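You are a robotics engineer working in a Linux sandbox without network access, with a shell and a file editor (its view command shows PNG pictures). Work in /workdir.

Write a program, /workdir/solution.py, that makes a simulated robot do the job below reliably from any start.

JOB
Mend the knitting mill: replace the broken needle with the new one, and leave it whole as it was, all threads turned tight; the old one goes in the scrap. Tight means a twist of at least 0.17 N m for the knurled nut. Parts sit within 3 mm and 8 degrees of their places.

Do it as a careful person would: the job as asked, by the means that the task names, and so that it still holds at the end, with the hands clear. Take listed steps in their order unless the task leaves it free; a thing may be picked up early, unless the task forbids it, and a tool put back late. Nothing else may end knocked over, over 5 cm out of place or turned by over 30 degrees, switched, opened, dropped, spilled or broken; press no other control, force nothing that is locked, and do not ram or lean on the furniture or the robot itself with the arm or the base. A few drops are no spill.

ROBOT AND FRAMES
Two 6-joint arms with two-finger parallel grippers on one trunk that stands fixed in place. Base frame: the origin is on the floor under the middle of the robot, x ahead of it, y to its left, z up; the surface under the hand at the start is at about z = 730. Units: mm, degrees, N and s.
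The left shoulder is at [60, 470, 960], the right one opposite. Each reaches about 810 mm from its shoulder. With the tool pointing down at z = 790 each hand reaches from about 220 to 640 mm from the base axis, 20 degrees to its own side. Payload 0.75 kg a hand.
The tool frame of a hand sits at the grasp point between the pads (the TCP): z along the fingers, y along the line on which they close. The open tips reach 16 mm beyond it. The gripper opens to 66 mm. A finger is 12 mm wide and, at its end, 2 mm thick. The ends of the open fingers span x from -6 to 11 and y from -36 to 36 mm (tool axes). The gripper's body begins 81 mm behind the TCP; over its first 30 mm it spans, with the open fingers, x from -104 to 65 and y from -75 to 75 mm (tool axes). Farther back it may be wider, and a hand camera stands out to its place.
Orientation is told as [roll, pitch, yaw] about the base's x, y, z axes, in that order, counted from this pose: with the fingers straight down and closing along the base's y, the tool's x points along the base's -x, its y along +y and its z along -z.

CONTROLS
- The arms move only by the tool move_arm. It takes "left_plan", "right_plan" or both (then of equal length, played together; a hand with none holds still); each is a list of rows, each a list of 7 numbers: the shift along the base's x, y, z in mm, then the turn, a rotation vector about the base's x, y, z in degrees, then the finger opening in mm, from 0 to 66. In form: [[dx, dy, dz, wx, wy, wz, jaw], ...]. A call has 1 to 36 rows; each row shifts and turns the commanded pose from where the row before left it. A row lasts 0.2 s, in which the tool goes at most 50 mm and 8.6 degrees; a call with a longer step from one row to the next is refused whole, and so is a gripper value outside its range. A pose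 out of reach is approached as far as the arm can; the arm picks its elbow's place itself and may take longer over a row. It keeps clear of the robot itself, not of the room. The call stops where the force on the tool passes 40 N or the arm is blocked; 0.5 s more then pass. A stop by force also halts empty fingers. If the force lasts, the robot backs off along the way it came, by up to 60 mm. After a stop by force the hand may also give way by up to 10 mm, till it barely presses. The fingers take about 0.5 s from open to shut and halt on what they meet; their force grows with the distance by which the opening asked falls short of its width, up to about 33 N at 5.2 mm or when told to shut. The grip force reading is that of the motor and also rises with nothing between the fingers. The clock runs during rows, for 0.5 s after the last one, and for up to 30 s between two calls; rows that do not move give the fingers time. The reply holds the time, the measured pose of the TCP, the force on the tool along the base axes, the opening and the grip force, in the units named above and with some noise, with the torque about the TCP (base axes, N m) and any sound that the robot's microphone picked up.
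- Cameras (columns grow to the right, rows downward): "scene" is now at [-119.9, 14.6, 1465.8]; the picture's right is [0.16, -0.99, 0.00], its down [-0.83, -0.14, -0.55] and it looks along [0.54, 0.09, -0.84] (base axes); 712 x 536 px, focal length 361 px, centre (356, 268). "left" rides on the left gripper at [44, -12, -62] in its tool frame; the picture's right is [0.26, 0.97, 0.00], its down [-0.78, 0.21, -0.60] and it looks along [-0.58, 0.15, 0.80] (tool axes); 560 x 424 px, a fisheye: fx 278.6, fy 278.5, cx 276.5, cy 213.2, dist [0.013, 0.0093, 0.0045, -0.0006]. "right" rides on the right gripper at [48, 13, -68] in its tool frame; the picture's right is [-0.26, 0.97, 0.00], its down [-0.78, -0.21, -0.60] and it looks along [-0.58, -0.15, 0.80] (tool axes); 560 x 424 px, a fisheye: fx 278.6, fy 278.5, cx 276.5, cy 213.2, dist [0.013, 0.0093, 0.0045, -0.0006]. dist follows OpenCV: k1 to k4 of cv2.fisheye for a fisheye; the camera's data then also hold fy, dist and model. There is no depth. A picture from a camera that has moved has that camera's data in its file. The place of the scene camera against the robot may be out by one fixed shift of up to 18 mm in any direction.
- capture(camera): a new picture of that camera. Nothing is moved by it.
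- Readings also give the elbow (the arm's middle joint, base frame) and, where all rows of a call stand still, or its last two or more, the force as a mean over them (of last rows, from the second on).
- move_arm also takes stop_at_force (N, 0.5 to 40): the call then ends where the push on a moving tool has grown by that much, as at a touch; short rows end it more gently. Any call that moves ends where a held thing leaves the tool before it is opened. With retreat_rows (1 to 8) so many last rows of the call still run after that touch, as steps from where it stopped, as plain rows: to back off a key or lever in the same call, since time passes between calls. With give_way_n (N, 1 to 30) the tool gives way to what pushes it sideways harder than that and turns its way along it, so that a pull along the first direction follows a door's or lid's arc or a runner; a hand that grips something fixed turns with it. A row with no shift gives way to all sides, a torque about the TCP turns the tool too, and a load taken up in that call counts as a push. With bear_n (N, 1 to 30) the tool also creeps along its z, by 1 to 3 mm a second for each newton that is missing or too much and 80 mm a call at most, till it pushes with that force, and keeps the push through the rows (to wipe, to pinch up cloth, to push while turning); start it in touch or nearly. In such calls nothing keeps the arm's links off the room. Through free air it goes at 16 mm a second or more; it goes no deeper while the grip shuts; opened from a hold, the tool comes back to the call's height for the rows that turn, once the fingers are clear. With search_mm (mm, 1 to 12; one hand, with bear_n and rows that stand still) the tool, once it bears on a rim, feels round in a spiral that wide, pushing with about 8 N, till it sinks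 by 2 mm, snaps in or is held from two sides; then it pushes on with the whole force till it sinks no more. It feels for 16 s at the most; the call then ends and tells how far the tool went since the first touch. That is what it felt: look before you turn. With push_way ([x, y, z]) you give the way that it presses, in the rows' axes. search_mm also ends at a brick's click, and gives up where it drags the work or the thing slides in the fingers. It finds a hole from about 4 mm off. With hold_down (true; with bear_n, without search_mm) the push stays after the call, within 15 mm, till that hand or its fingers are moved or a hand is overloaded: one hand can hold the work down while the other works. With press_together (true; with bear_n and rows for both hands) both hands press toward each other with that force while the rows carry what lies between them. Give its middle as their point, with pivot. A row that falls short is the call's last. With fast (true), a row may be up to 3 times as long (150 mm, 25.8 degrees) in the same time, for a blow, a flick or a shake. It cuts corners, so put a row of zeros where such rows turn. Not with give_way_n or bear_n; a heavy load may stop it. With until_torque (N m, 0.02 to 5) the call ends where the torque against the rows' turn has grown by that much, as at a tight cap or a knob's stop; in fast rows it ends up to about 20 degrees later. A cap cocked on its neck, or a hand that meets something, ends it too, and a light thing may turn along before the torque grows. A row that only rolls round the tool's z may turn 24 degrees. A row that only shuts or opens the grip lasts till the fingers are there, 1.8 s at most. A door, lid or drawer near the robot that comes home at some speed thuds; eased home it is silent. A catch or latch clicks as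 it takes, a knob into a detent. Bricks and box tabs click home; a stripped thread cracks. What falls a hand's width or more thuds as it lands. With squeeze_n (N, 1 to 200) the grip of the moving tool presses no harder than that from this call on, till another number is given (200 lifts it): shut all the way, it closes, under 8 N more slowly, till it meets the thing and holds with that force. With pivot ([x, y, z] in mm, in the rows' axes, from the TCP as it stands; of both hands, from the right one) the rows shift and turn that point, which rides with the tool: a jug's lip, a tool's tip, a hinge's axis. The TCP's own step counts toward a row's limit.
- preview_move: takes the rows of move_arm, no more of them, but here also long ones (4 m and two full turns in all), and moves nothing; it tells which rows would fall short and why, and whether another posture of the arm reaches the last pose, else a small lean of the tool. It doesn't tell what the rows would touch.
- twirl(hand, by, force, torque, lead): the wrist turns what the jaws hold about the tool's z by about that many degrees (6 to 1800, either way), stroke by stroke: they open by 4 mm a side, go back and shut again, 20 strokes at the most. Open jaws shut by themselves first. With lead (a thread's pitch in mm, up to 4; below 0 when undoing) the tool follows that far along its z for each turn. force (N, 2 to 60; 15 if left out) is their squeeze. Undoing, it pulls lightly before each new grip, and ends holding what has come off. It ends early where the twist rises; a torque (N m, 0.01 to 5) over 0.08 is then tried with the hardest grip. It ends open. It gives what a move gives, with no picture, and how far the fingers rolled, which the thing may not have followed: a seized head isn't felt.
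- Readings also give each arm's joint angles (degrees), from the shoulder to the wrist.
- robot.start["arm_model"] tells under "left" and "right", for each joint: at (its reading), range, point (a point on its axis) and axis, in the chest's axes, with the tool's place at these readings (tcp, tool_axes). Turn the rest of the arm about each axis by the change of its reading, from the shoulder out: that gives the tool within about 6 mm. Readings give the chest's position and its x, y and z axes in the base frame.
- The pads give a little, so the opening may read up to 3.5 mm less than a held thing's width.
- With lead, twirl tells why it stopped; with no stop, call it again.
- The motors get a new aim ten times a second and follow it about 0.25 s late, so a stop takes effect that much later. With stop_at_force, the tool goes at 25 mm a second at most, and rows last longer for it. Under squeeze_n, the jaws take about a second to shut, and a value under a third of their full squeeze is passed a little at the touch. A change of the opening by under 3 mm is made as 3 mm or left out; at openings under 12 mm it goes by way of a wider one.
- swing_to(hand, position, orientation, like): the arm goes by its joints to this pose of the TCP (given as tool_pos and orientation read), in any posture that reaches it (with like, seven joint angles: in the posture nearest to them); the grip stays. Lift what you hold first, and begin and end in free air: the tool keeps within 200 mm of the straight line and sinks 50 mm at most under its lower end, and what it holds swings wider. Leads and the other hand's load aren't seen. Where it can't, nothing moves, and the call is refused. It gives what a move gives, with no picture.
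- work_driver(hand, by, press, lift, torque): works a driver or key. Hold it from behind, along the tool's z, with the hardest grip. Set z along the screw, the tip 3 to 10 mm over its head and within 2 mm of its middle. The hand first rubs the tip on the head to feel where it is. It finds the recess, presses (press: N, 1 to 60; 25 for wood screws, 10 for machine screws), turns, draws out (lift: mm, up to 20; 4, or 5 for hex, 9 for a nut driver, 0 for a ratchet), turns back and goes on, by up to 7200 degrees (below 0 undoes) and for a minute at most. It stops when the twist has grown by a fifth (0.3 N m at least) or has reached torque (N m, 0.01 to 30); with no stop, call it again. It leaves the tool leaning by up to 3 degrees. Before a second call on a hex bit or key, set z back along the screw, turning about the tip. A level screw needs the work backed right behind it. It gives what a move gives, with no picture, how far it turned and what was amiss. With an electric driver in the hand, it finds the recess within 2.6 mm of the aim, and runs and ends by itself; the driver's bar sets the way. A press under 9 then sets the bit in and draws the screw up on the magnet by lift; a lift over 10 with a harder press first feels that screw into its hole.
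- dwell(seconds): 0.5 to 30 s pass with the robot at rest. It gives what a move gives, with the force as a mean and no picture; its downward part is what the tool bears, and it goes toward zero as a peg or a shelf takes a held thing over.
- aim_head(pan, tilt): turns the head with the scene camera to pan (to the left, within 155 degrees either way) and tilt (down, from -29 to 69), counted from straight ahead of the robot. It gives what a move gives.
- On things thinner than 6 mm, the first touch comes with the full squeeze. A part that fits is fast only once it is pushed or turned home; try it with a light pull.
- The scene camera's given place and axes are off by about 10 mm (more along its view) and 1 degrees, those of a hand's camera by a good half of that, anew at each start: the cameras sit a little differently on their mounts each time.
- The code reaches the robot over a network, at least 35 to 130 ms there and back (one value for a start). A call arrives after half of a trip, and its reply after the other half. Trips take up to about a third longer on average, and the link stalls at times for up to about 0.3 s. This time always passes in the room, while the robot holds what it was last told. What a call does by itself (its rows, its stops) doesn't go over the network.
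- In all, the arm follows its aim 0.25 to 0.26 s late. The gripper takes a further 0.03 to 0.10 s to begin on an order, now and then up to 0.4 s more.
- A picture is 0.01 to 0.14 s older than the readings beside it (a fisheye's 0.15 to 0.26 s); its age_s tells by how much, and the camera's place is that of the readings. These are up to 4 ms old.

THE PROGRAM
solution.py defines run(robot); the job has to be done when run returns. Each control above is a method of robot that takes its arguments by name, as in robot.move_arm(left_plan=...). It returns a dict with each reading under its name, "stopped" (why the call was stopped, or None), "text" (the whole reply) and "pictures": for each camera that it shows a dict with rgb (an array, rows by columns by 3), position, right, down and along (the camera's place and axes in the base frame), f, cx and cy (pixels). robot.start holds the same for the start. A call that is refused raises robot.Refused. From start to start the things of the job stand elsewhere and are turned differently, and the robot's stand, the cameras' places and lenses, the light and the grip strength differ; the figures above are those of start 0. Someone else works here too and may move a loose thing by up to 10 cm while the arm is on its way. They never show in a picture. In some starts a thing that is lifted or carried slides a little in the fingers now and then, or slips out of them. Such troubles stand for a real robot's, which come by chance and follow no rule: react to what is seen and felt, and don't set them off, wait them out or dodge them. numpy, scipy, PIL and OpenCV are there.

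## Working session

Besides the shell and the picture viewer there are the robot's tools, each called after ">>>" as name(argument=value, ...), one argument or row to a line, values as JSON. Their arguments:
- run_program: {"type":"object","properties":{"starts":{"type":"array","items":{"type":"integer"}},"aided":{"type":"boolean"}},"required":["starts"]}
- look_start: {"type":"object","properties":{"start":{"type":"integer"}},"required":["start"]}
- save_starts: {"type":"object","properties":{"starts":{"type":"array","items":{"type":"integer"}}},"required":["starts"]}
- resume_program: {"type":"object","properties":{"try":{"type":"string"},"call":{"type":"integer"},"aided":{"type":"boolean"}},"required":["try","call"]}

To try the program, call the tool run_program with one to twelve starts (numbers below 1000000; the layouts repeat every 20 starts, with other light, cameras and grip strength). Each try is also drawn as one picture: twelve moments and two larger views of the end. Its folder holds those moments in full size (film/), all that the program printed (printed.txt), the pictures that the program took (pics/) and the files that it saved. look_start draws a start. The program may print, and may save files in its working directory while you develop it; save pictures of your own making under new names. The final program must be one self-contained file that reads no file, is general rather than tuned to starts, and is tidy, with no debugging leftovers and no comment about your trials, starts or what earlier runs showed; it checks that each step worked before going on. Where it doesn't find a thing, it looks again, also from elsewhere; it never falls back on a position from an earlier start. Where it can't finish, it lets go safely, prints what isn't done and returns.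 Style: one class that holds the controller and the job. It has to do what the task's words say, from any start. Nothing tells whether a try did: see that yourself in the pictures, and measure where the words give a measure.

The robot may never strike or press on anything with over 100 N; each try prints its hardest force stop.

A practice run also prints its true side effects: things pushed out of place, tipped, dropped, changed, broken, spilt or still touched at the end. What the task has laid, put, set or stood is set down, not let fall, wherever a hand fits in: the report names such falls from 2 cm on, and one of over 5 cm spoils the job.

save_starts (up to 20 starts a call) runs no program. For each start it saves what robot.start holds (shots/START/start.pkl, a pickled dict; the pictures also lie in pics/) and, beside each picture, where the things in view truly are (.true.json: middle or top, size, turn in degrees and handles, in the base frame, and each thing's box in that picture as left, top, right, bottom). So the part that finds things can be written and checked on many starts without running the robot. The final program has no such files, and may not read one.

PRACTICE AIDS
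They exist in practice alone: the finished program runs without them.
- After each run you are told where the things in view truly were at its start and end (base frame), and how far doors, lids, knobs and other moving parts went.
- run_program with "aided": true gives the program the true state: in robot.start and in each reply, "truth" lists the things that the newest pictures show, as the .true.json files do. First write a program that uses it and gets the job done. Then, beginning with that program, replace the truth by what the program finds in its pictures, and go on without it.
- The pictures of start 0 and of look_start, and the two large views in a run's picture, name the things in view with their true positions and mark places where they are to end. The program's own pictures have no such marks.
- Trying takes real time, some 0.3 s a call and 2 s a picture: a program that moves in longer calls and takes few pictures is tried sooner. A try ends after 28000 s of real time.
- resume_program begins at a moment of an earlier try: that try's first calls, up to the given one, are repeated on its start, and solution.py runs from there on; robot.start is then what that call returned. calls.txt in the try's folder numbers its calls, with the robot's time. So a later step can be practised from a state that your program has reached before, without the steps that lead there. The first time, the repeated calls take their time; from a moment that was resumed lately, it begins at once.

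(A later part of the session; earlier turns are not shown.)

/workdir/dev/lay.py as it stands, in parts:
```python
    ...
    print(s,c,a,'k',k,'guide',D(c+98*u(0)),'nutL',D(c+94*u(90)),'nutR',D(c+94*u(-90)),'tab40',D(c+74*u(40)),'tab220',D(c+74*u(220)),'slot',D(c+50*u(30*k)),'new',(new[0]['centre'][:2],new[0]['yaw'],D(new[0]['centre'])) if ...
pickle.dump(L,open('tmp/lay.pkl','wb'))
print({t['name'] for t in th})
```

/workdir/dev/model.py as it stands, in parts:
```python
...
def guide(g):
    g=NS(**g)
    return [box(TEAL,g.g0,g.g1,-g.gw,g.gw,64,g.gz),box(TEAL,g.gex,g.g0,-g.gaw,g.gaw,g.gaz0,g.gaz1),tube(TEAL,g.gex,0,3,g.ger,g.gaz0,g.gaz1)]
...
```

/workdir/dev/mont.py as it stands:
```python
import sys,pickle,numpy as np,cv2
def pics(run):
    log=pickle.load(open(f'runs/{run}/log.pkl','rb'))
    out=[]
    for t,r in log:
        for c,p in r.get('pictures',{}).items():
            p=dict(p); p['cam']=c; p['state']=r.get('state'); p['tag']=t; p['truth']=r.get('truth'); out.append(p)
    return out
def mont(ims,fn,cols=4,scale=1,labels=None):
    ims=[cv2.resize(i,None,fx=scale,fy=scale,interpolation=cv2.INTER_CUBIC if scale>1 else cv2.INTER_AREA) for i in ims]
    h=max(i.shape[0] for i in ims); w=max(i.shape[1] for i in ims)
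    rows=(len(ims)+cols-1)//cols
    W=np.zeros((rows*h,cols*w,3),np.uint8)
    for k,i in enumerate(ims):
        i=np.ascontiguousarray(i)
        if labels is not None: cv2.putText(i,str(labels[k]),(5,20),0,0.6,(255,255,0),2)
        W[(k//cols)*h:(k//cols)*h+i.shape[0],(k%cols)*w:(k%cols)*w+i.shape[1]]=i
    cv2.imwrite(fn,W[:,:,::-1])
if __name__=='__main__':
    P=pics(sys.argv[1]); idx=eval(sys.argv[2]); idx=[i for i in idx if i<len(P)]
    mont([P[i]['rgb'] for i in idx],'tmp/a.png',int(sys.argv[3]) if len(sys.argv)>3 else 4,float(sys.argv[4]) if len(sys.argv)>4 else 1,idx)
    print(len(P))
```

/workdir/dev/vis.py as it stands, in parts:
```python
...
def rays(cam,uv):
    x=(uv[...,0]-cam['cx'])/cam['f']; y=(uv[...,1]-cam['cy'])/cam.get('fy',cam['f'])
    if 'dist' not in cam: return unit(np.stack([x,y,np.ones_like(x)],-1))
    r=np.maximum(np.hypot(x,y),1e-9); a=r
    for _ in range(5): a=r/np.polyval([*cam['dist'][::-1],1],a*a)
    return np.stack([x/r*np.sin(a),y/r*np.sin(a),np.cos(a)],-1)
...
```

View /workdir/tmp/a.png

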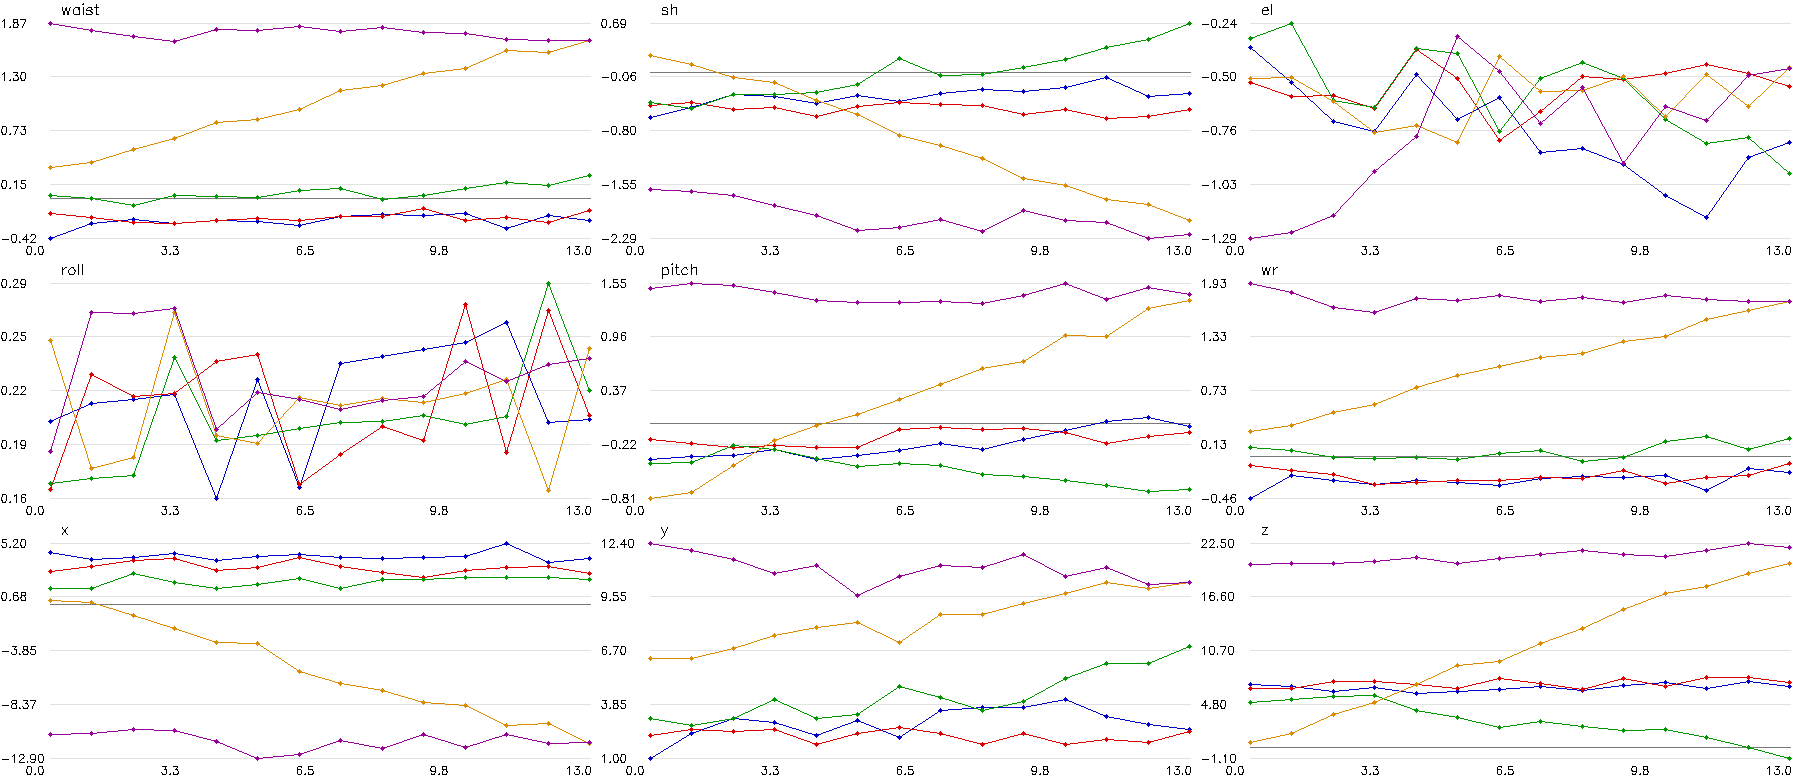

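```bash
mkdir -p /workdir/src && cd /workdir/src && cat > a_geo.py <<'EOF'
"""Mend the knitting mill: strip it down to the needles, swap the broken one and build it up again.

Lengths are in mm and angles in degrees. A pose is a 4 x 4 matrix. The shapes of the parts are fitted to the
edges in the pictures, and a Kalman filter turns these fits into the true poses of the arms and the parts.
"""
from types import SimpleNamespace as Record

import cv2
import numpy as np
from scipy import ndimage
from scipy.spatial import ConvexHull
from scipy.spatial.transform import Rotation

HANDS = ("left", "right")
TABLE_Z = 730.0
UP = np.array([0.0, 0.0, 1.0])


# Poses

def turn(axis, angle):
    """Pose that turns about the x, y or z axis."""
    i = "xyz".index(axis)
    j, k = (i + 1) % 3, (i + 2) % 3
    T = np.eye(4)
    T[j, j] = T[k, k] = np.cos(np.radians(angle))
    T[k, j] = np.sin(np.radians(angle))
    T[j, k] = -T[k, j]
    return T


def pose(position, rotation=None):
    T = np.eye(4)
    T[:3, 3] = position
    if rotation is not None:
        T[:3, :3] = rotation
    return T


def flat(x, y, z, yaw=0.0):
    return pose((x, y, z)) @ turn("z", yaw)


def heading(T):
    return np.degrees(np.arctan2(T[1, 0], T[0, 0]))


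def inv(T):
    return pose(-T[:3, :3].T @ T[:3, 3], T[:3, :3].T)


def put(T, points):
    return np.asarray(points, float) @ T[:3, :3].T + T[:3, 3]


def twist(d):
    """Pose, or stack of poses, from shifts and rotation vectors."""
    d = np.asarray(d, float)
    T = np.tile(np.eye(4), (*d.shape[:-1], 1, 1))
    T[..., :3, 3] = d[..., :3]
    T[..., :3, :3] = Rotation.from_rotvec(d[..., 3:], degrees=True).as_matrix()
    return T


def untwist(T):
    return np.r_[T[:3, 3], Rotation.from_matrix(T[:3, :3]).as_rotvec(degrees=True)]


def gap(A, B):
    """Shift and turn, in the base's axes, that lead from pose A to pose B."""
    return untwist(pose(B[:3, 3] - A[:3, 3], B[:3, :3] @ A[:3, :3].T))


def moved(T, d):
    """Pose T shifted and turned by d in the base's axes."""
    return pose(T[:3, 3] + d[:3], twist(d)[:3, :3] @ T[:3, :3])


def raised(T, height):
    return pose((0, 0, height)) @ T


def norm(v):
    return np.linalg.norm(v, axis=-1)


def unit(v):
    return v / np.maximum(norm(v), 1e-9)[..., None]


# Arms: joints are waist, shoulder, elbow, forearm roll, wrist pitch and wrist roll

SHOULDER = {"left": np.array([60.0, 470.0, 960.0]), "right": np.array([60.0, -470.0, 960.0])}
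UPPER_ARM, FOREARM, WRIST, CRANK = 305.94, 300.0, 199.7, 11.31
JOINT_LOW = np.array([-170, -60, 24, -150, 8, -170])
JOINT_HIGH = np.array([170, 66, 150, 150, 122, 170])
STIFFNESS = np.array([0.75, 2.1, 1.8, 0.175, 0.65, 0.175])    # N m a degree
PLAY = np.array([0.15, 1.0, 0.4, 0.08, 0.2, 0.18])            # half the dead band that friction makes
DOWN = turn("y", 180)


def forward(hand, q):
    T = pose(SHOULDER[hand]) @ turn("z", q[0]) @ turn("y", q[1] + CRANK) @ pose((0, 0, UPPER_ARM))
    T = T @ turn("y", q[2] - CRANK) @ pose((0, 0, FOREARM))
    return T @ turn("z", q[3]) @ turn("y", q[4]) @ turn("z", q[5]) @ pose((0, 0, WRIST))


def inverse(hand, T):
    """Joint angles for a pose of the tool; the arm is stretched towards one that is too far."""
    w = T[:3, 3] - WRIST * T[:3, 2] - SHOULDER[hand]
    bend = np.arccos(np.clip((w @ w - UPPER_ARM ** 2 - FOREARM ** 2) / (2 * UPPER_ARM * FOREARM), -1, 1))
    lean = np.arctan2(norm(w[:2]), w[2]) - np.arctan2(FOREARM * np.sin(bend), UPPER_ARM + FOREARM * np.cos(bend))
    waist, lean, bend = np.degrees([np.arctan2(w[1], w[0]), lean, bend])
    R = inv(turn("z", waist) @ turn("y", lean + bend)) @ T
    wrist = np.degrees([np.arctan2(R[1, 2], R[0, 2]), np.arccos(np.clip(R[2, 2], -1, 1)), np.arctan2(R[2, 1], -R[2, 0])])
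    return np.r_[waist, lean - CRANK, bend + CRANK, wrist]


def leeway(q):
    """Degrees to the nearest joint limit."""
    return min((q - JOINT_LOW).min(), (JOINT_HIGH - q).min())


def jacobian(hand, q, point):
    """Motion of a point of the tool, and turn of the tool, for one degree of each joint."""
    T = forward(hand, q) @ pose(point)
    return np.array([gap(T, forward(hand, q + d) @ pose(point)) for d in 0.01 * np.eye(6)]).T / 0.01


# Shapes: lists of convex solids and upright tubes

GREEN, PINK, PURPLE, TEAL, CREAM, WHITE, ORANGE, BLACK, WOOD, RED, STEEL, FINGER = range(12)


def hull(colour, corners, edges=None):
    """Convex solid; edges lists the corner pairs that show in pictures, all of them by default."""
    V = np.asarray(corners, float)
    planes = ConvexHull(V).equations
    planes = planes[np.unique(planes.round(5), axis=0, return_index=True)[1]]
    if edges is None:
        on = np.abs(V @ planes[:, :3].T + planes[:, 3]) < 1e-3
        edges = [(i, j) for i in range(len(V)) for j in range(i) if (on[i] & on[j]).sum() >= 2]
    centre = (V.min(0) + V.max(0)) / 2
    return Record(colour=colour, planes=planes, corners=V, lines=V[np.array(edges, int).reshape(-1, 2)],
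                  centre=centre, radius=norm(V - centre).max())


def prism(colour, outline, z0, z1, T=np.eye(4), edges=None):
    return hull(colour, put(T, [(x, y, z) for z in (z0, z1) for x, y in outline]), edges)


def box(colour, x0, x1, half_width, z0, z1, T=np.eye(4), edges=None):
    return prism(colour, [(x0, -half_width), (x1, -half_width), (x1, half_width), (x0, half_width)], z0, z1, T, edges)


def tube(colour, x, y, r0, r1, z0, z1, shows=True):
    a = np.linspace(0, 2 * np.pi, 97 if r1 > 30 else 33)
    rims = np.array([np.c_[x + r * np.cos(a), y + r * np.sin(a), 0 * a + z] for r in (r0, r1) if r for z in (z0, z1)])
    lines = np.stack([rims[:, :-1], rims[:, 1:]], 2).reshape(-1, 2, 3)
    return Record(colour=colour, planes=None, r0=r0, r1=r1, z0=z0, z1=z1, corners=lines[::2, 0],
                  lines=lines if shows else lines[:0], centre=np.array([x, y, (z0 + z1) / 2]),
                  radius=np.hypot(r1, (z1 - z0) / 2))


def along(lines, counts):
    """Points spread over line segments, about so many on each, and their tangents."""
    ends = np.cumsum(counts)
    at = np.arange(0.5, ends[-1])
    i = np.searchsorted(ends, at)
    span = lines[i, 1] - lines[i, 0]
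    return lines[i, 1] - span * ((ends[i] - at) / counts[i])[:, None], unit(span)


def distance(solids, points):
    """About how far the nearest of the points is from the solids; below zero inside."""
    least = np.inf
    for s in solids:
        P = points[norm(points - s.centre) - s.radius < least]
        if not len(P):
            continue
        if s.planes is not None:
            least = min(least, (P @ s.planes[:, :3].T + s.planes[:, 3]).max(1).min())
        else:
            r = norm(P[:, :2] - s.centre[:2])
            least = min(least, np.max([r - s.r1, (s.r0 or -99) - r, s.z0 - P[:, 2], P[:, 2] - s.z1], 0).min())
    return least


def strike(s, origin, rays):
    """Distance and normal where rays meet a solid."""
    with np.errstate(all="ignore"):
        if s.planes is not None:
            slope = rays @ s.planes[:, :3].T
            t = -(s.planes[:, :3] @ origin + s.planes[:, 3]) / slope
            entries = np.where(slope < 0, t, -np.inf)
            enter, leave = entries.max(1), np.where(slope > 0, t, np.inf).min(1)
            return np.where((0 < enter) & (enter < leave), enter, np.inf), s.planes[entries.argmax(1), :3]
        q = origin - s.centre * [1, 1, 0]
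        a, b, c = norm(rays[:, :2]) ** 2, rays[:, :2] @ q[:2], q[:2] @ q[:2]
        t = np.c_[(-b - np.sqrt(b * b - a * (c - s.r1 ** 2))) / a, (-b + np.sqrt(b * b - a * (c - s.r0 ** 2))) / a,
                  (s.z0 - q[2]) / rays[:, 2], (s.z1 - q[2]) / rays[:, 2]]
        P = q + t[..., None] * rays[:, None]
        r, z = norm(P[..., :2]), P[..., 2]
        t = np.where((t > 0) & (r > s.r0 - 1e-4) & (r < s.r1 + 1e-4) & (z > s.z0 - 1e-4) & (z < s.z1 + 1e-4), t, np.inf)
        i, k = np.arange(len(rays)), t.argmin(1)
        normal = np.where((k < 2)[:, None], unit(P[i, k] * [1, 1, 0]), UP) * np.array([1, -1, -1, 1])[k, None]
        return t[i, k], normal


def cast(scene, rays):
    """Depth, colour, normal and scene index of what the rays meet; a scene lists solids with their pose."""
    depth, colour = np.full(len(rays), np.inf), np.full(len(rays), GREEN)
    normal, owner = np.zeros((len(rays), 3)), np.full(len(rays), len(scene))
    for index, (solids, T) in enumerate(scene):
        origin, local = inv(T)[:3, 3], rays @ T[:3, :3]
        for s in solids:
            v = s.centre - origin
            beyond = v @ v - s.radius ** 2
            i = np.flatnonzero(local @ v > (np.sqrt(beyond) if beyond > 0 else -np.inf))
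            if len(i):
                t, n = strike(s, origin, local[i])
                nearer = t < depth[i]
                i = i[nearer]
                depth[i], colour[i], normal[i], owner[i] = t[nearer], s.colour, n[nearer] @ T[:3, :3].T, index
    return depth, colour, normal, owner


EOF
cat > c_vis.py <<'EOF'
# Pictures

def tones(rgb):
    """Brightness, redness and blueness, all logarithmic."""
    x = np.log(np.asarray(rgb, np.float32) + 20)
    return np.stack([x.mean(-1), x[..., 0] - x[..., 1], x[..., 2] - x[..., 1]], -1)


TABLE_RGB = np.array([75, 104, 86])
TONE = tones([TABLE_RGB, (190, 125, 150), (90, 35, 85), (45, 125, 125), (160, 155, 135), (205, 202, 195),
              (190, 135, 45), (55, 55, 57), (190, 150, 90), (130, 45, 40), (150, 150, 150), (58, 57, 57)])
SPREAD = np.float32([(.6, .13, .11), (.45, .14, .12), (.6, .25, .25), (.5, .25, .13), (.55, .09, .11), (.45, .09, .1),
                     (.5, .17, .3), (.5, .09, .09), (.45, .13, .2), (.5, .25, .17), (.7, .09, .09), (.55, .09, .09)])


def likeness(tone, colour):
    return np.exp(-0.5 * (((tone - TONE[colour]) / SPREAD[colour]) ** 2).sum(-1))


def project(lens, P):
    if "dist" in lens:
        r = np.maximum(norm(P[..., :2]), 1e-6)
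        a = np.arctan2(r, P[..., 2])
        scale = a * np.polyval([*lens["dist"][::-1], 1], a * a) / r
    else:
        scale = 1 / np.maximum(P[..., 2], 1e-6)
    return P[..., :2] * scale[..., None] * [lens["f"], lens.get("fy", lens["f"])] + [lens["cx"], lens["cy"]]


def rays_through(lens, pixels):
    xy = (pixels - [lens["cx"], lens["cy"]]) / [lens["f"], lens.get("fy", lens["f"])]
    if "dist" not in lens:
        return unit(np.c_[xy, np.ones(len(xy))])
    a = r = norm(xy)
    for _ in range(5):
        a = r / np.polyval([*lens["dist"][::-1], 1], a * a)
    return np.c_[unit(xy) * np.sin(a)[:, None], np.cos(a)]


def in_view(shot, P):
    size = np.array(shot.rgb.shape[1::-1])
    off = np.abs(project(shot.lens, P) - size / 2)
    return (P[..., 2] > 5) & (off < size / 2 - 5).all(-1) & (norm(off) < (300 if "dist" in shot.lens else np.inf))


def sample(image, pixels):
    return cv2.remap(image, np.float32(pixels), None, cv2.INTER_LINEAR, borderMode=cv2.BORDER_REPLICATE)


def colour_map(shot, colour, blur):
    """How well each pixel matches a colour, compared with the colour that suits it best."""
    if shot.likeness is None:
        tone = tones(cv2.GaussianBlur(shot.rgb, (0, 0), 0.8))
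        every = np.array([likeness(tone, c) for c in range(len(TONE))])
        shot.likeness = every / (every.max(0) + 0.05)
    return cv2.GaussianBlur(shot.likeness[colour], (0, 0), blur)


def outline(shot, own, T, others, spacing=4.0):
    """Samples of the visible edges of a thing at pose T: its points, their pixels, normals and side colours."""
    lens, eye, lines = shot.lens, inv(T)[:3, 3], []
    for solids, inner in own:
        for s in solids:
            lines.append(put(inner, s.lines))
            if s.planes is None and len(s.lines):
                v = (put(inv(inner), eye) - s.centre)[:2]
                a = np.arctan2(v[1], v[0]) + np.array([-1, 1]) * np.arccos(min(1, s.r1 / norm(v)))
                sides = s.centre[:2] + s.r1 * np.c_[np.cos(a), np.sin(a)]
                lines.append(put(inner, [[(*xy, s.z0), (*xy, s.z1)] for xy in sides]))
    lines = np.concatenate(lines)
    P, tangent = along(lines, norm(lines[:, 1] - lines[:, 0]) / norm(lines.mean(1) - eye) * lens["f"] / spacing)
    C = put(T, P)
    far, pixels = norm(C), project(lens, C)
    tangent = project(lens, put(T, P + 0.2 * tangent)) - pixels
    keep = in_view(shot, C) & (norm(tangent) * far / lens["f"] > 0.05)
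    P, far, pixels, normal = P[keep], far[keep], pixels[keep], unit(tangent[keep])[:, ::-1] * [-1, 1]
    probes = pixels + np.array([-1.3, -0.08, 0.08, 1.3])[:, None, None] * normal
    scene = [(solids, T @ inner) for solids, inner in own] + others
    depth, colour, facing, owner = [x.reshape(4, len(P), *x.shape[1:])
                                    for x in cast(scene, rays_through(lens, probes.reshape(-1, 2)))]
    slack = 0.6 + 0.004 * far
    seen = ((np.abs(depth[1:3] - far) < slack) & (owner[1:3] < len(own))).any(0) & (depth[1:3].min(0) > far - slack)
    seen &= (colour[0] == colour[1]) & (colour[2] == colour[3])
    seen &= (colour[1] != colour[2]) | ((facing[1] * facing[2]).sum(1) < 0.7)
    seen &= ~np.isin(colour[1:3], (BLACK, FINGER)).all(0)
    return Record(points=P[seen], pixels=pixels[seen], normal=normal[seen], a=colour[1, seen], b=colour[2, seen])


def match(shot, edge, reach):
    """Offset along each sample's normal to the likeliest edge in the picture, and a weight for it."""
    t = np.arange(-reach - 2, reach + 2.01, 0.5)
    line = edge.pixels[:, None] + t[:, None] * edge.normal[:, None]
    profile = np.mean([sample(shot.rgb, line + k * edge.normal[:, None, ::-1] * [1, -1]) for k in (-1.2, 0, 1.2)], 0)
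    tone, a, b = tones(profile), edge.a[:, None], edge.b[:, None]
    before, after = tone[:, :-8], tone[:, 8:]
    slope = norm(profile[:, 6:-2] + profile[:, 5:-3] - profile[:, 3:-5] - profile[:, 2:-6])
    like = np.maximum(likeness(before, a), 0.15 * (a == GREEN)) * np.maximum(likeness(after, b), 0.15 * (b == GREEN))
    right_way = (a == b) | (((after - before) * (TONE[b] - TONE[a]) * [1, 6, 6]).sum(-1) > 0)
    peak = slope >= ndimage.maximum_filter1d(slope, 3, mode="constant", cval=np.inf)
    score = peak * right_way * np.sqrt(like) * slope ** 2 / (slope ** 2 + 45 ** 2)
    t, i = t[4:-4], np.arange(len(line))
    k = (score * np.exp(-0.5 * (t / reach) ** 2)).argmax(1).clip(1, len(t) - 2)
    lo, mid, hi = slope[i, k - 1], slope[i, k], slope[i, k + 1]
    offset = t[k] + 0.5 * np.clip(0.5 * (lo - hi) / np.minimum(lo - 2 * mid + hi, -1e-6), -1, 1)
    return offset, np.clip(2.5 * score[i, k], 0, 1) * (score[i, k] > 0.05) * np.where(edge.a == edge.b, 0.4, 1)


def refine(shot, own, T, others, prior, cov, reaches=(7, 4, 2.5, 2.5)):
    """Fit a thing's pose to the edges; share tells what part of its outline the picture confirms."""
    stiff = np.linalg.inv(cov)
    for reach in reaches:
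        edge = outline(shot, own, T, others, 4.0 if reach > 3 else 3.0)
        border = edge.a != edge.b
        if border.sum() < 8:
            return Record(T=T, share=0.0, count=0)
        offset, weight = match(shot, edge, reach)
        goal = edge.pixels + offset[:, None] * edge.normal
        for scale in (0.6, 0.4, 0.3, 0.3):
            pixels = project(shot.lens, put(T, edge.points))
            J = np.array([((project(shot.lens, put(T @ D, edge.points)) - pixels) * edge.normal).sum(1)
                          for D in twist(1e-3 * np.eye(6))]).T / 1e-3
            rest = ((goal - pixels) * edge.normal).sum(1)
            w = weight / (1 + (rest / (scale * reach)) ** 2) ** 2 / (0.4 * reach) ** 2
            info, pull = J.T @ (J * w[:, None]), J.T @ (w * rest)
            step = np.linalg.solve(info + stiff, pull - stiff @ untwist(inv(prior) @ T))
            T = T @ twist(step)
    good = (weight > 0.2) & (np.abs(rest) < 1)
    return Record(T=T, share=good[border].mean(), count=int(border.sum()), info=info, pull=pull - info @ step)


def rate(shot, edge, poses, width):
    """How well the colours on both sides of the edge samples agree with each of the poses."""
    i = np.flatnonzero(edge.a != edge.b)
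    i = i[np.linspace(0, len(i) - 1, min(len(i), 160)).astype(int)]
    a, b, score = edge.a[i], edge.b[i], np.zeros(len(poses))
    pixels = project(shot.lens, edge.points[i] @ poses[:, :3, :3].transpose(0, 2, 1) + poses[:, None, :3, 3])
    for colour in set(a) | set(b):
        if (colour, width) not in shot.maps:
            shot.maps[colour, width] = colour_map(shot, colour, 0.6 * width)
        image, k = shot.maps[colour, width], (a == colour) | (b == colour)
        side = np.where(a[k] == colour, -width, width)[:, None] * edge.normal[i[k]]
        contrast = sample(image, pixels[:, k] + side) - sample(image, pixels[:, k] - side)
        score += contrast.sum(1) * (0.4 if colour == GREEN else 1)
    return score / max(len(i), 1)


def search(shot, own, T, others, cov, rng):
    """Narrow a cloud of poses round T down to the one whose outline suits the colours best."""
    edge = outline(shot, own, T, others)
    if len(edge.points) < 8:
        return T
    cloud = rng.multivariate_normal(np.zeros(6), cov, 2500)
    best = T
    for width in (5, 4, 3, 2, 2):
        order = np.argsort(-rate(shot, edge, T @ twist(cloud), width))
        best, elite = T @ twist(cloud[order[0]]), cloud[order[:25]]
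        scatter = rng.multivariate_normal(np.zeros(6), 0.6 * np.cov(elite.T) + 0.01 * cov, 700)
        cloud = np.r_[elite, elite[rng.integers(0, 10, 700)] + scatter]
    return best


EOF
cat > b_parts.py <<'EOF'
def needle_shape(colour):
    """Origin at the foot of the shank, x towards the butt."""
    solids = [box(colour, -4, 4, 2.5, 0, 52.4), box(colour, -4, -0.7, 2.5, 52.4, 72), box(colour, 4, 12, 2.5, 26, 32)]
    return solids + ([box(colour, -0.7, 3.7, 2.5, 64, 72)] if colour == WHITE else [])


def mill_shape():
    """Origin on the table under the middle of the ring, x towards the yarn guide."""
    solids = [tube(PURPLE, 0, 0, 63, 80, 9, 84), tube(CREAM, 0, 0, 33, 57, 10, 76, False),
              box(PURPLE, 87.3, 109, 10.6, 58, 84)]
    for side in (-1, 1):
        solids += [box(PURPLE, 75, 106, 13, 64, 84, turn("z", 90 * side)), tube(STEEL, 0, 94 * side, 0, 3, 84, 99, False)]
    return solids


def ring_shape():
    lugs = [box(PINK, 75, 106, 13, 0, 6, turn("z", a)) for a in (90, 270)]
    tabs = [box(PINK, 71.5, 76.6, 13.5, 6, 28, turn("z", a)) for a in (40, 220)]
    return [tube(PINK, 0, 0, 56.3, 80, 0, 6)] + lugs + tabs


def nut_shape():
    return [tube(BLACK, 0, 0, 0, 11.5, 11.5, 19.5), tube(BLACK, 0, 0, 0, 7.5, 0, 11.5)]


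def guide_shape():
    return [box(TEAL, -7.5, 7.5, 7.5, 0, 62), box(TEAL, -34, -7.5, 5.7, 47, 54), tube(TEAL, -34, 0, 3, 6.9, 47, 54)]


def rounded(half_length, half_width, radius):
    corner = [(half_length - radius + radius * np.cos(a), half_width - radius + radius * np.sin(a))
              for a in np.radians([0, 30, 60, 90])]
    return [(sx * x, sy * y) for sx, sy in ((1, 1), (-1, 1), (-1, -1), (1, -1)) for x, y in corner[::sx * sy]]


def plate(colour, outline, z0, z1):
    n = len(outline)
    return prism(colour, outline, z0, z1, edges=[(k + i, k + (i + 1) % n) for k in (0, n) for i in range(n)])


def stand_shape():
    return [plate(WOOD, rounded(35, 25, 6), 0, 8), box(WOOD, -10, 10, 8.5, 8, 28)]


def tray_shape():
    return [plate(RED, rounded(55, 37, 8), 0, 22)]


def finger_shape(opening):
    solids = []
    for side in (-1, 1):
        blade = [(8.4, 0, 16), (8.4, 1.84, 16), (-1.45, -0.08, 15.8), (-26.9, 7.06, -54), (18.4, 6.28, -38),
                 (18.9, 26, -38), (-23.9, 22, -54), (-0.95, 2.84, 14.8)]
        knuckle = [(x, y, z) for y in (6.5, 27.5) for x, z in
                   ((19.8, -38), (24.8, -43), (26.3, -50), (25.3, -56), (19.8, -60), (-27.2, -58), (-27.2, -53))]
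        root = [(x, y, z) for x in (-18, 20) for y in (7, 28) for z in (-95, -58)]
        for corners, edges in ((blade, [(0, 2), (2, 3), (1, 5), (0, 4)]), (knuckle, []), (root, [])):
            solids.append(hull(FINGER, (np.array(corners) + [0, opening / 2, 0]) * [1, side, 1], edges))
    return solids


def palm_shape():
    return [box(FINGER, -104, 65, 75, -200, -81), box(FINGER, 35, 70, 38, -100, -55)]


def slot_pose(k):
    return turn("z", 30 * k) @ pose((50, 0, 50))


HOME = {"ring": pose((0, 0, 84)), "left nut": pose((0, 94, 90)), "right nut": pose((0, -94, 90)),
        "guide": pose((97.8, 0, 64))}
IN_STAND = pose((0, 0, 8))


EOF
cd /workdir; python - <<'EOF'
import json,glob
for s in range(20):
    th=[]
    for f in glob.glob(f'shots/{s}/pics/*.true.json'): th+=json.load(open(f))['things']
    print(s,{t['foot_top_z'][0] for t in th if t['name']=='knitting mill'},end=' ')
import pickle
st=pickle.load(open('shots/3/start.pkl','rb')); print({k:(v if k!='rgb' else v.shape) for k,v in st['pictures']['left'].items()}); print([k for k in st])
print([(t['name'],t['size'],t['foot_top_z']) for t in th if t['name']!='needle'])
EOF
```

```text
0 {730.0} 1 {730.0} 2 {730.0} 3 {730.0} 4 {730.0} 5 {730.0} 6 {730.0} 7 {730.0} 8 {730.0} 9 {730.0} 10 {730.0} 11 {730.0} 12 {730.0} 13 {730.0} 14 {730.0} 15 {730.0} 16 {730.0} 17 {730.0} 18 {730.0} 19 {730.0} {'position': array([ 364.2,  217.2, 1072. ]), 'right': array([-0.255 ,  0.9669,  0.0113]), 'down': array([0.7819, 0.1993, 0.5909]), 'along': array([ 0.569 ,  0.1595, -0.8067]), 'f': 278.6, 'cx': 276.5, 'cy': 213.2, 'fy': 278.5, 'dist': array([ 0.013 ,  0.0093,  0.0045, -0.0006]), 'model': 'fisheye', 'age_s': 0.235, 'rgb': (424, 560, 3)}
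['stopped', 'text', 't', 'left_tool_pos', 'left_orientation', 'left_contact_force', 'left_moment', 'left_opening', 'left_finger_force', 'left_joint angles', 'left_elbow', 'right_tool_pos', 'right_orientation', 'right_contact_force', 'right_moment', 'right_opening', 'right_finger_force', 'right_joint angles', 'right_elbow', 'chest position', 'chest axes', 'head pan, tilt', 'pictures', 'arm_model']
[('knitting mill', [212.0, 211.0, 99.0], [730.0, 829.0]), ('needle ring', [212.0, 160.0, 28.0], [814.0, 842.0]), ('yarn guide', [16.0, 49.0, 62.0], [794.0, 856.0]), ('knurled nut', [23.0, 23.0, 21.0], [820.0, 841.0]), ('knitting mill', [212.0, 211.0, 99.0], [730.0, 829.0]), ('needle ring', [212.0, 160.0, 28.0], [814.0, 842.0]), ('yarn guide', [16.0, 49.0, 62.0], [794.0, 856.0]), ('knurled nut', [23.0, 23.0, 21.0], [820.0, 841.0]), ('knitting mill', [212.0, 211.0, 99.0], [730.0, 829.0]), ('needle ring', [212.0, 160.0, 28.0], [814.0, 842.0]), ('yarn guide', [16.0, 49.0, 62.0], [794.0, 856.0]), ('knurled nut', [23.0, 23.0, 21.0], [820.0, 841.0])]
```

```bash
cd /workdir/src && cat > d_core.py <<'EOF'
class Trouble(Exception):
    """A step didn't work out."""


class Mender:
    """The controller and the job."""

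    def __init__(self, robot):
        self.robot, self.reply = robot, robot.start
        self.rng = np.random.default_rng(0)
        self.arms = {hand: Record(command=self.read(hand), offset=np.zeros(6), way=np.zeros(6), jaw=66.0,
                                  sag=np.array([0, -1.2, -0.6, 0, 0.1, 0])) for hand in HANDS}
        self.eyes = {hand: inv(self.read(hand)) @ self.given(robot.start["pictures"][hand]) for hand in HANDS}
        self.eyes["scene"] = np.eye(4)
        self.gains = {camera: np.ones(3) for camera in self.eyes}
        self.things = make_things()
        keys = [("arm", hand) for hand in HANDS] + [("eye", camera) for camera in self.eyes]
        keys += [("thing", name) for name in self.things]
        self.block = {key: slice(6 * i, 6 * i + 6) for i, key in enumerate(keys)}
        self.cov = np.zeros((6 * len(keys),) * 2)
        for hand in HANDS:
            self.doubt("arm", hand, [1.5, 1.5, 1.5, 2.5, 2, 2])
            self.doubt("eye", hand, [4, 4, 9, 0.5, 0.5, 0.5])
        self.doubt("eye", "scene", [12, 12, 20, 1, 1, 1])

    # What is known

    @staticmethod
    def given(picture):
        U, _, V = np.linalg.svd(np.c_[picture["right"], picture["down"], picture["along"]])
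        return pose(picture["position"], U @ V)

    def read(self, hand):
        turned = Rotation.from_euler("xyz", self.reply[hand + "_orientation"], degrees=True).as_matrix()
        return pose(self.reply[hand + "_tool_pos"], turned) @ DOWN

    def joints(self, hand):
        return inverse(hand, self.read(hand))

    def opening(self, hand):
        return self.reply[hand + "_opening"]

    def where(self, name):
        """True pose of a hand's tool or of a thing."""
        if name in HANDS:
            return forward(name, self.joints(name) + self.arms[name].offset)
        thing = self.things[name]
        return self.where(thing.parent) @ thing.T if thing.parent else thing.T

    def parts_on(self, parent):
        return [name for name, thing in self.things.items() if thing.parent == parent and thing.T is not None]

    def doubt(self, kind, name, sigma):
        block = self.block[kind, name]
        self.cov[block, block] += np.diag(np.square(sigma))

    def settle(self, name, parent, T, sigma):
        """Note where a thing is now, on the table (no parent), in a hand or on another thing."""
        thing, block = self.things[name], self.block["thing", name]
        thing.parent, thing.T = parent, T
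        self.cov[block], self.cov[:, block] = 0, 0
        self.doubt("thing", name, sigma)

    def loosen(self, name, shift, yaw):
        """Allow for a thing having slid on the table."""
        axes, block = np.kron(np.eye(2), self.things[name].T[:3, :3]), self.block["thing", name]
        self.cov[block, block] += axes.T @ np.diag(np.square([shift, shift, 0, 0, 0, yaw])) @ axes

    def nudge(self, key, d):
        kind, name = key
        if kind == "arm":
            self.arms[name].offset = self.arms[name].offset + d
        elif kind == "eye":
            self.eyes[name] = self.eyes[name] @ twist(d)
        else:
            self.things[name].T = self.things[name].T @ twist(d)

    def viewpoint(self, shot):
        return (self.where(shot.camera) if shot.camera in HANDS else shot.given) @ self.eyes[shot.camera]

    def seen_from(self, shot, name):
        return inv(self.viewpoint(shot)) @ self.where(name)

    def sensitivity(self, shot, name):
        """Change of a thing's pose in a picture with each of the unknowns."""
        keys, link = {("eye", shot.camera), ("arm", shot.camera)}, name
        while link:
            keys.add(("arm" if link in HANDS else "thing", link))
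            link = None if link in HANDS else self.things[link].parent
        back, J = inv(self.seen_from(shot, name)), np.zeros((6, len(self.cov)))
        for key in sorted(keys & set(self.block)):
            for k, d in enumerate(0.01 * np.eye(6)):
                self.nudge(key, d)
                J[:, self.block[key].start + k] = untwist(back @ self.seen_from(shot, name)) / 0.01
                self.nudge(key, -d)
        return J

    def expected(self, shot, name):
        J = self.sensitivity(shot, name)
        return self.seen_from(shot, name), J @ self.cov @ J.T + np.diag(FIT_NOISE ** 2)

    def fuse(self, shot, name, fit):
        """Iterated Kalman update with a fitted pose."""
        soften = np.linalg.inv(np.eye(6) + fit.info * FIT_NOISE ** 2)
        info, pull, done = soften @ fit.info, soften @ fit.pull, np.zeros(len(self.cov))
        for _ in range(3):
            J = self.sensitivity(shot, name)
            gain = self.cov @ J.T @ np.linalg.inv(np.eye(6) + info @ J @ self.cov @ J.T)
            total = gain @ (pull - info @ (untwist(inv(fit.T) @ self.seen_from(shot, name)) - J @ done))
            for key, block in self.block.items():
                if total[block].any():
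                    self.nudge(key, total[block] - done[block])
            done = total
        self.cov -= gain @ info @ J @ self.cov
        self.cov = (self.cov + self.cov.T) / 2

    # Seeing

    def capture(self, camera):
        return self.develop(camera, self.robot.capture(camera=camera)["pictures"][camera])

    def develop(self, camera, picture):
        """Balance a picture's colours on the green table."""
        shot = Record(camera=camera, lens=picture, given=self.given(picture), rgb=np.float32(picture["rgb"]),
                      likeness=None, maps={})
        C = put(inv(self.viewpoint(shot)), np.mgrid[280:600:8, -300:400:8, TABLE_Z:TABLE_Z + 1].reshape(3, -1).T)
        C = C[in_view(shot, C)]
        C = C[cast(self.split(shot, None)[1], unit(C))[1] == GREEN]
        if len(C) > 150:
            rgb = sample(cv2.blur(shot.rgb, (5, 5)), project(picture, C)[None])[0]
            green = -tones(rgb)[:, 1:].sum(1)
            self.gains[camera] = TABLE_RGB / np.median(rgb[green >= np.percentile(green, 80) - 0.15], 0).clip(5)
        shot.rgb = shot.rgb * np.float32(self.gains[camera])
        return shot

    def split(self, shot, name):
        """The shapes that move with a thing, in its frame, and all other shapes, in the camera's frame."""
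        back = inv(self.viewpoint(shot))
        shapes = {hand: finger_shape(self.opening(hand)) for hand in HANDS}
        shapes.update({n: thing.shape for n, thing in self.things.items() if thing.T is not None or n == name})
        own = [(shapes.pop(name), np.eye(4))] if name else []
        if name in self.things:
            own += [(shapes.pop(part), self.things[part].T) for part in self.parts_on(name)]
        return own, [(shape, back @ self.where(n)) for n, shape in shapes.items()]

    def measure(self, shot, name, T, cov):
        """Best fit of a thing near the pose T in the camera's frame."""
        own, others = self.split(shot, name)
        fit = refine(shot, own, T, others, T, cov)
        corners = np.concatenate([s.corners[::3] for s in own[0][0]])
        jitter = T @ twist(self.rng.multivariate_normal(np.zeros(6), cov, 12))
        spread = np.mean([norm(project(shot.lens, put(D, corners)) - project(shot.lens, put(T, corners))) for D in jitter])
        if spread > 3 and fit.share < 0.8:
            other = refine(shot, own, search(shot, own, T, others, cov, self.rng), others, T, cov)
            fit = max(fit, other, key=lambda f: f.share)
        return fit

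    def sight(self, shot, name):
        """Find a thing near where it is thought to be, and learn from that."""
        fit = self.measure(shot, name, *self.expected(shot, name))
        if fit.share < GOOD_FIT:
            return False
        self.fuse(shot, name, fit)
        return True

    def spot(self, shot, name):
        """Find a thing anywhere on the table, in any way that it can rest."""
        thing, back = self.things[name], inv(self.viewpoint(shot))
        own, others = self.split(shot, name)
        colour = PINK if name == "mill" and "ring" in self.parts_on(name) else thing.shape[0].colour
        marks = np.concatenate([put(T, s.corners) for shape, T in own for s in shape if s.colour == colour])
        middle, size = (marks.min(0) + marks.max(0)) / 2, np.ptp(marks, axis=0)
        plane = np.moveaxis(np.mgrid[200:680:3.0, -520:560:3.0, 0:1], 0, -1)[:, :, 0]
        plane[..., 2] = TABLE_Z + put(thing.rests[-1], middle)[2]
        C = put(back, plane)
        image = sample(colour_map(shot, colour, 0.5), project(shot.lens, C)) * in_view(shot, C)
        width = np.median(size) / 10 + 1
        blob = ndimage.gaussian_filter(image, width) - ndimage.gaussian_filter(image, 2.5 * width)
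        peaks = np.argwhere((blob == ndimage.maximum_filter(blob, int(3 * width))) & (blob > 0.03))
        span, guesses = 8 + size.max() / 8, []
        shifts = np.mgrid[-span:span:13j, -span:span:13j, -12:12:5j].reshape(3, -1).T
        for i, j in sorted(peaks, key=lambda p: -blob[tuple(p)])[:3]:
            for rest in thing.rests:
                centred = pose(-put(rest, middle) * [1, 1, 0]) @ rest
                for yaw in range(0, thing.period, 30):
                    edge = outline(shot, own, back @ flat(*plane[i, j, :2], TABLE_Z, yaw) @ centred, others)
                    cloud = np.array([flat(*plane[i, j, :2] + d[:2], TABLE_Z, yaw + d[2]) for d in shifts]) @ centred
                    if len(edge.points) >= 8:
                        score = rate(shot, edge, back @ cloud, 2)
                        guesses.append((score.max(), cloud[score.argmax()]))
        before, fits = (thing.parent, thing.T), []
        for _, T in sorted(guesses, key=lambda g: -g[0])[:4]:
            self.settle(name, None, T, np.zeros(6))
            self.loosen(name, 4, 6)
            fits.append((self.measure(shot, name, *self.expected(shot, name)), T))
        fit, T = max(fits, key=lambda f: f[0].share, default=(None, None))
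        if fit is None or fit.share < GOOD_FIT:
            self.settle(name, *before, [3, 3, 1, 3, 3, 3])
            return False
        self.settle(name, None, T, np.zeros(6))
        self.loosen(name, 30, 20)
        self.fuse(shot, name, fit)
        return True

EOF
cat >> b_parts.py <<'EOF'
def make_things():
    """Each thing with its shape, its ways to rest on the table and the turn after which it looks the same."""
    def thing(shape, rests=(np.eye(4),), period=360):
        return Record(shape=shape, rests=rests, period=period, parent=None, T=None)

    lying = [pose((0, 0, 2.5)) @ turn("x", a) for a in (90, -90)]
    return {"mill": thing(mill_shape()), "stand": thing(stand_shape()), "tray": thing(tray_shape(), period=180),
            "ring": thing(ring_shape(), period=180), "guide": thing(guide_shape()),
            "left nut": thing(nut_shape(), period=30), "right nut": thing(nut_shape(), period=30),
            "old needle": thing(needle_shape(ORANGE), lying), "new needle": thing(needle_shape(WHITE), lying)}


FIT_NOISE = np.array([0.15, 0.15, 0.15, 0.1, 0.1, 0.1])
GOOD_FIT = 0.45


EOF
cd /workdir; cat > dev/tools.py <<'EOF'
import sys,os,glob,pickle,time,json
import numpy as np, cv2
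np.set_printoptions(precision=2,suppress=True,linewidth=200)
sys.path.insert(0,'/workdir/dev')
from mont import mont
def source(): return ''.join(open(f).read() for f in sorted(glob.glob('/workdir/src/[a-z]_*.py')))
open('/workdir/tmp/sol.py','w').write(source()); sys.path.insert(0,'/workdir/tmp')
from sol import *
def overlay(m,shot,names,scale=2,crop=None,raw=False):
    rgb=shot.lens['rgb'] if raw else shot.rgb.clip(0,255).astype(np.uint8)
    im=cv2.resize(rgb,None,fx=scale,fy=scale,interpolation=cv2.INTER_CUBIC); allp=[]
    for n in names:
        if n not in HANDS and m.things[n].T is None: continue
        own,others=m.split(shot,n); e=outline(shot,own,m.seen_from(shot,n),others,3.)
        for p,a,b in zip(e.pixels,e.a,e.b):
            q=(p+.5)*scale-.5; allp.append(q); cv2.circle(im,(int(q[0]*16),int(q[1]*16)),10,(0,255,255) if a!=b else (255,255,0),-1,cv2.LINE_AA,4)
    if crop and allp:
        c=(np.min(allp,0)+np.max(allp,0))/2; return cv2.getRectSubPix(im,crop,tuple(float(round(x)) for x in c))
    return im
EOF
cat > dev/t10.py <<'EOF'
from tools import *
L=pickle.load(open('tmp/lay.pkl','rb')); ims=[]
for s in eval(sys.argv[1]):
    st=pickle.load(open(f'shots/{s}/start.pkl','rb')); m=Mender(Record(start=st)); t0=time.time()
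    for k in range(12): m.things['mill'].shape+=[hull(WHITE,put(slot_pose(k),x.corners)) for x in needle_shape(WHITE)]
    for n,T in HOME.items(): m.settle(n,'mill',T,np.zeros(6))
    m.things['mill'].T=flat(0,0,-1000)
    shot=m.develop('scene',st['pictures']['scene']); sh=[]
    f0=m.fuse
    def fuse(shot,n,fit): sh.append(round(fit.share,2)); f0(shot,n,fit)
    m.fuse=fuse
    r=[m.spot(shot,n) for n in('mill','tray','stand')]
    P=lambda n:np.r_[m.things[n].T[:2,3],heading(m.things[n].T)].round(0) if m.things[n].T is not None else np.zeros(3)
    print(s,r,np.array(sh),m.gains['scene'],'mill',P('mill')-[*L[s]['c'],L[s]['a']],'tray',P('tray'),'stand',P('stand')-[*L[s]['new'][0][:2],L[s]['new'][1]],round(time.time()-t0,1))
    ims.append(overlay(m,shot,['mill','tray','stand'],2,(620,330)))
mont(ims,'tmp/a.png',3)
EOF
python dev/t10.py "range(20)"
```

```text
0 [True, True, True] [0.55 0.68 0.64] [1.44 1.57 1.57] mill [ -6. -20.  31.] tray [510. 177.  90.] stand [ -7. -16. 183.] 3.8
1 [True, True, True] [0.74 0.55 0.67] [1.61 1.82 1.91] mill [  4. -11. 180.] tray [489. 297. 112.] stand [ 9. -4.  0.] 2.9
2 [False, True, True] [0.6  0.64] [1.16 1.28 1.24] mill [-285.   89.  -51.] tray [554. 209.  89.] stand [ 32. -21.  -4.] 3.7
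3 [True, True, True] [0.49 0.65 0.78] [1.33 1.46 1.43] mill [-25. -19.  29.] tray [440. 375. 127.] stand [-32. -14.   0.] 3.7
4 [False, True, True] [0.62 0.86] [1.09 1.23 1.32] mill [-320.  155.  -22.] tray [489. 292.  68.] stand [ -7.  -1. 181.] 4.3
5 [True, False, True] [0.5  0.62] [1.33 1.45 1.45] mill [ -14.  -22. -121.] tray [0. 0. 0.] stand [-18. -20.  -4.] 3.7
6 [True, True, True] [0.83 0.56 0.75] [1.4  1.55 1.56] mill [-5.  5.  0.] tray [480. 208.  85.] stand [ -3.  12. 178.] 3.4
7 [True, True, True] [0.81 0.54 0.65] [1.5  1.7  1.73] mill [-7. -9.  0.] tray [410. 158.  88.] stand [-8. -5. -1.] 3.5
8 [True, True, True] [0.78 0.59 0.67] [1.95 2.1  2.07] mill [  11.    5. -179.] tray [465. 274.  60.] stand [17.  6. -3.] 3.5
9 [True, True, True] [0.77 0.56 0.59] [1.18 1.28 1.26] mill [  -6.  -13. -180.] tray [456. 218.  91.] stand [-10.  -9. 175.] 3.2
10 [True, True, True] [0.56 0.79 0.71] [1.71 1.76 1.67] mill [-22.   3.  61.] tray [457. 281. 104.] stand [-20.   8.  -1.] 3.2
11 [True, True, True] [0.55 0.58 0.66] [1.28 1.44 1.5 ] mill [-18.   5. -60.] tray [456. 345. 103.] stand [-22.  13. 180.] 3.3
12 [True, True, True] [0.45 0.65 0.72] [1.38 1.63 1.69] mill [-23.  22. 150.] tray [391. 372. 103.] stand [-32.  32. 176.] 3.1
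13 [True, True, True] [0.7  0.57 0.6 ] [1.08 1.43 1.54] mill [ -3. -14. 179.] tray [476. 256.  78.] stand [ -8. -13. 178.] 3.4
14 [True, True, True] [0.57 0.76 0.76] [1.37 1.48 1.42] mill [-10.  12. -59.] tray [502. 194.  89.] stand [-14.  19. 167.] 2.9
15 [True, True, True] [0.73 0.51 0.67] [1.08 1.2  1.13] mill [  0.  20. 181.] tray [441. 246. 100.] stand [  0.  24. 186.] 2.7
16 [False, True, True] [0.62 0.77] [1.1  1.31 1.3 ] mill [-312.   37.   -7.] tray [508. 164. 115.] stand [  4. -17. 179.] 3.0
17 [True, True, True] [0.56 0.61 0.64] [1.25 1.45 1.45] mill [-23.   2.  60.] tray [442. 158.  78.] stand [-21.  12.  -3.] 2.9
18 [True, True, True] [0.48 0.68 0.67] [1.19 1.34 1.36] mill [-15. -19. -60.] tray [473. 257.  75.] stand [-20. -15.  -4.] 3.0
19 [True, True, True] [0.79 0.83 0.83] [1.29 1.45 1.42] mill [-21.  -4.   0.] tray [454. 361.  88.] stand [-22.  -6.   1.] 2.5
```

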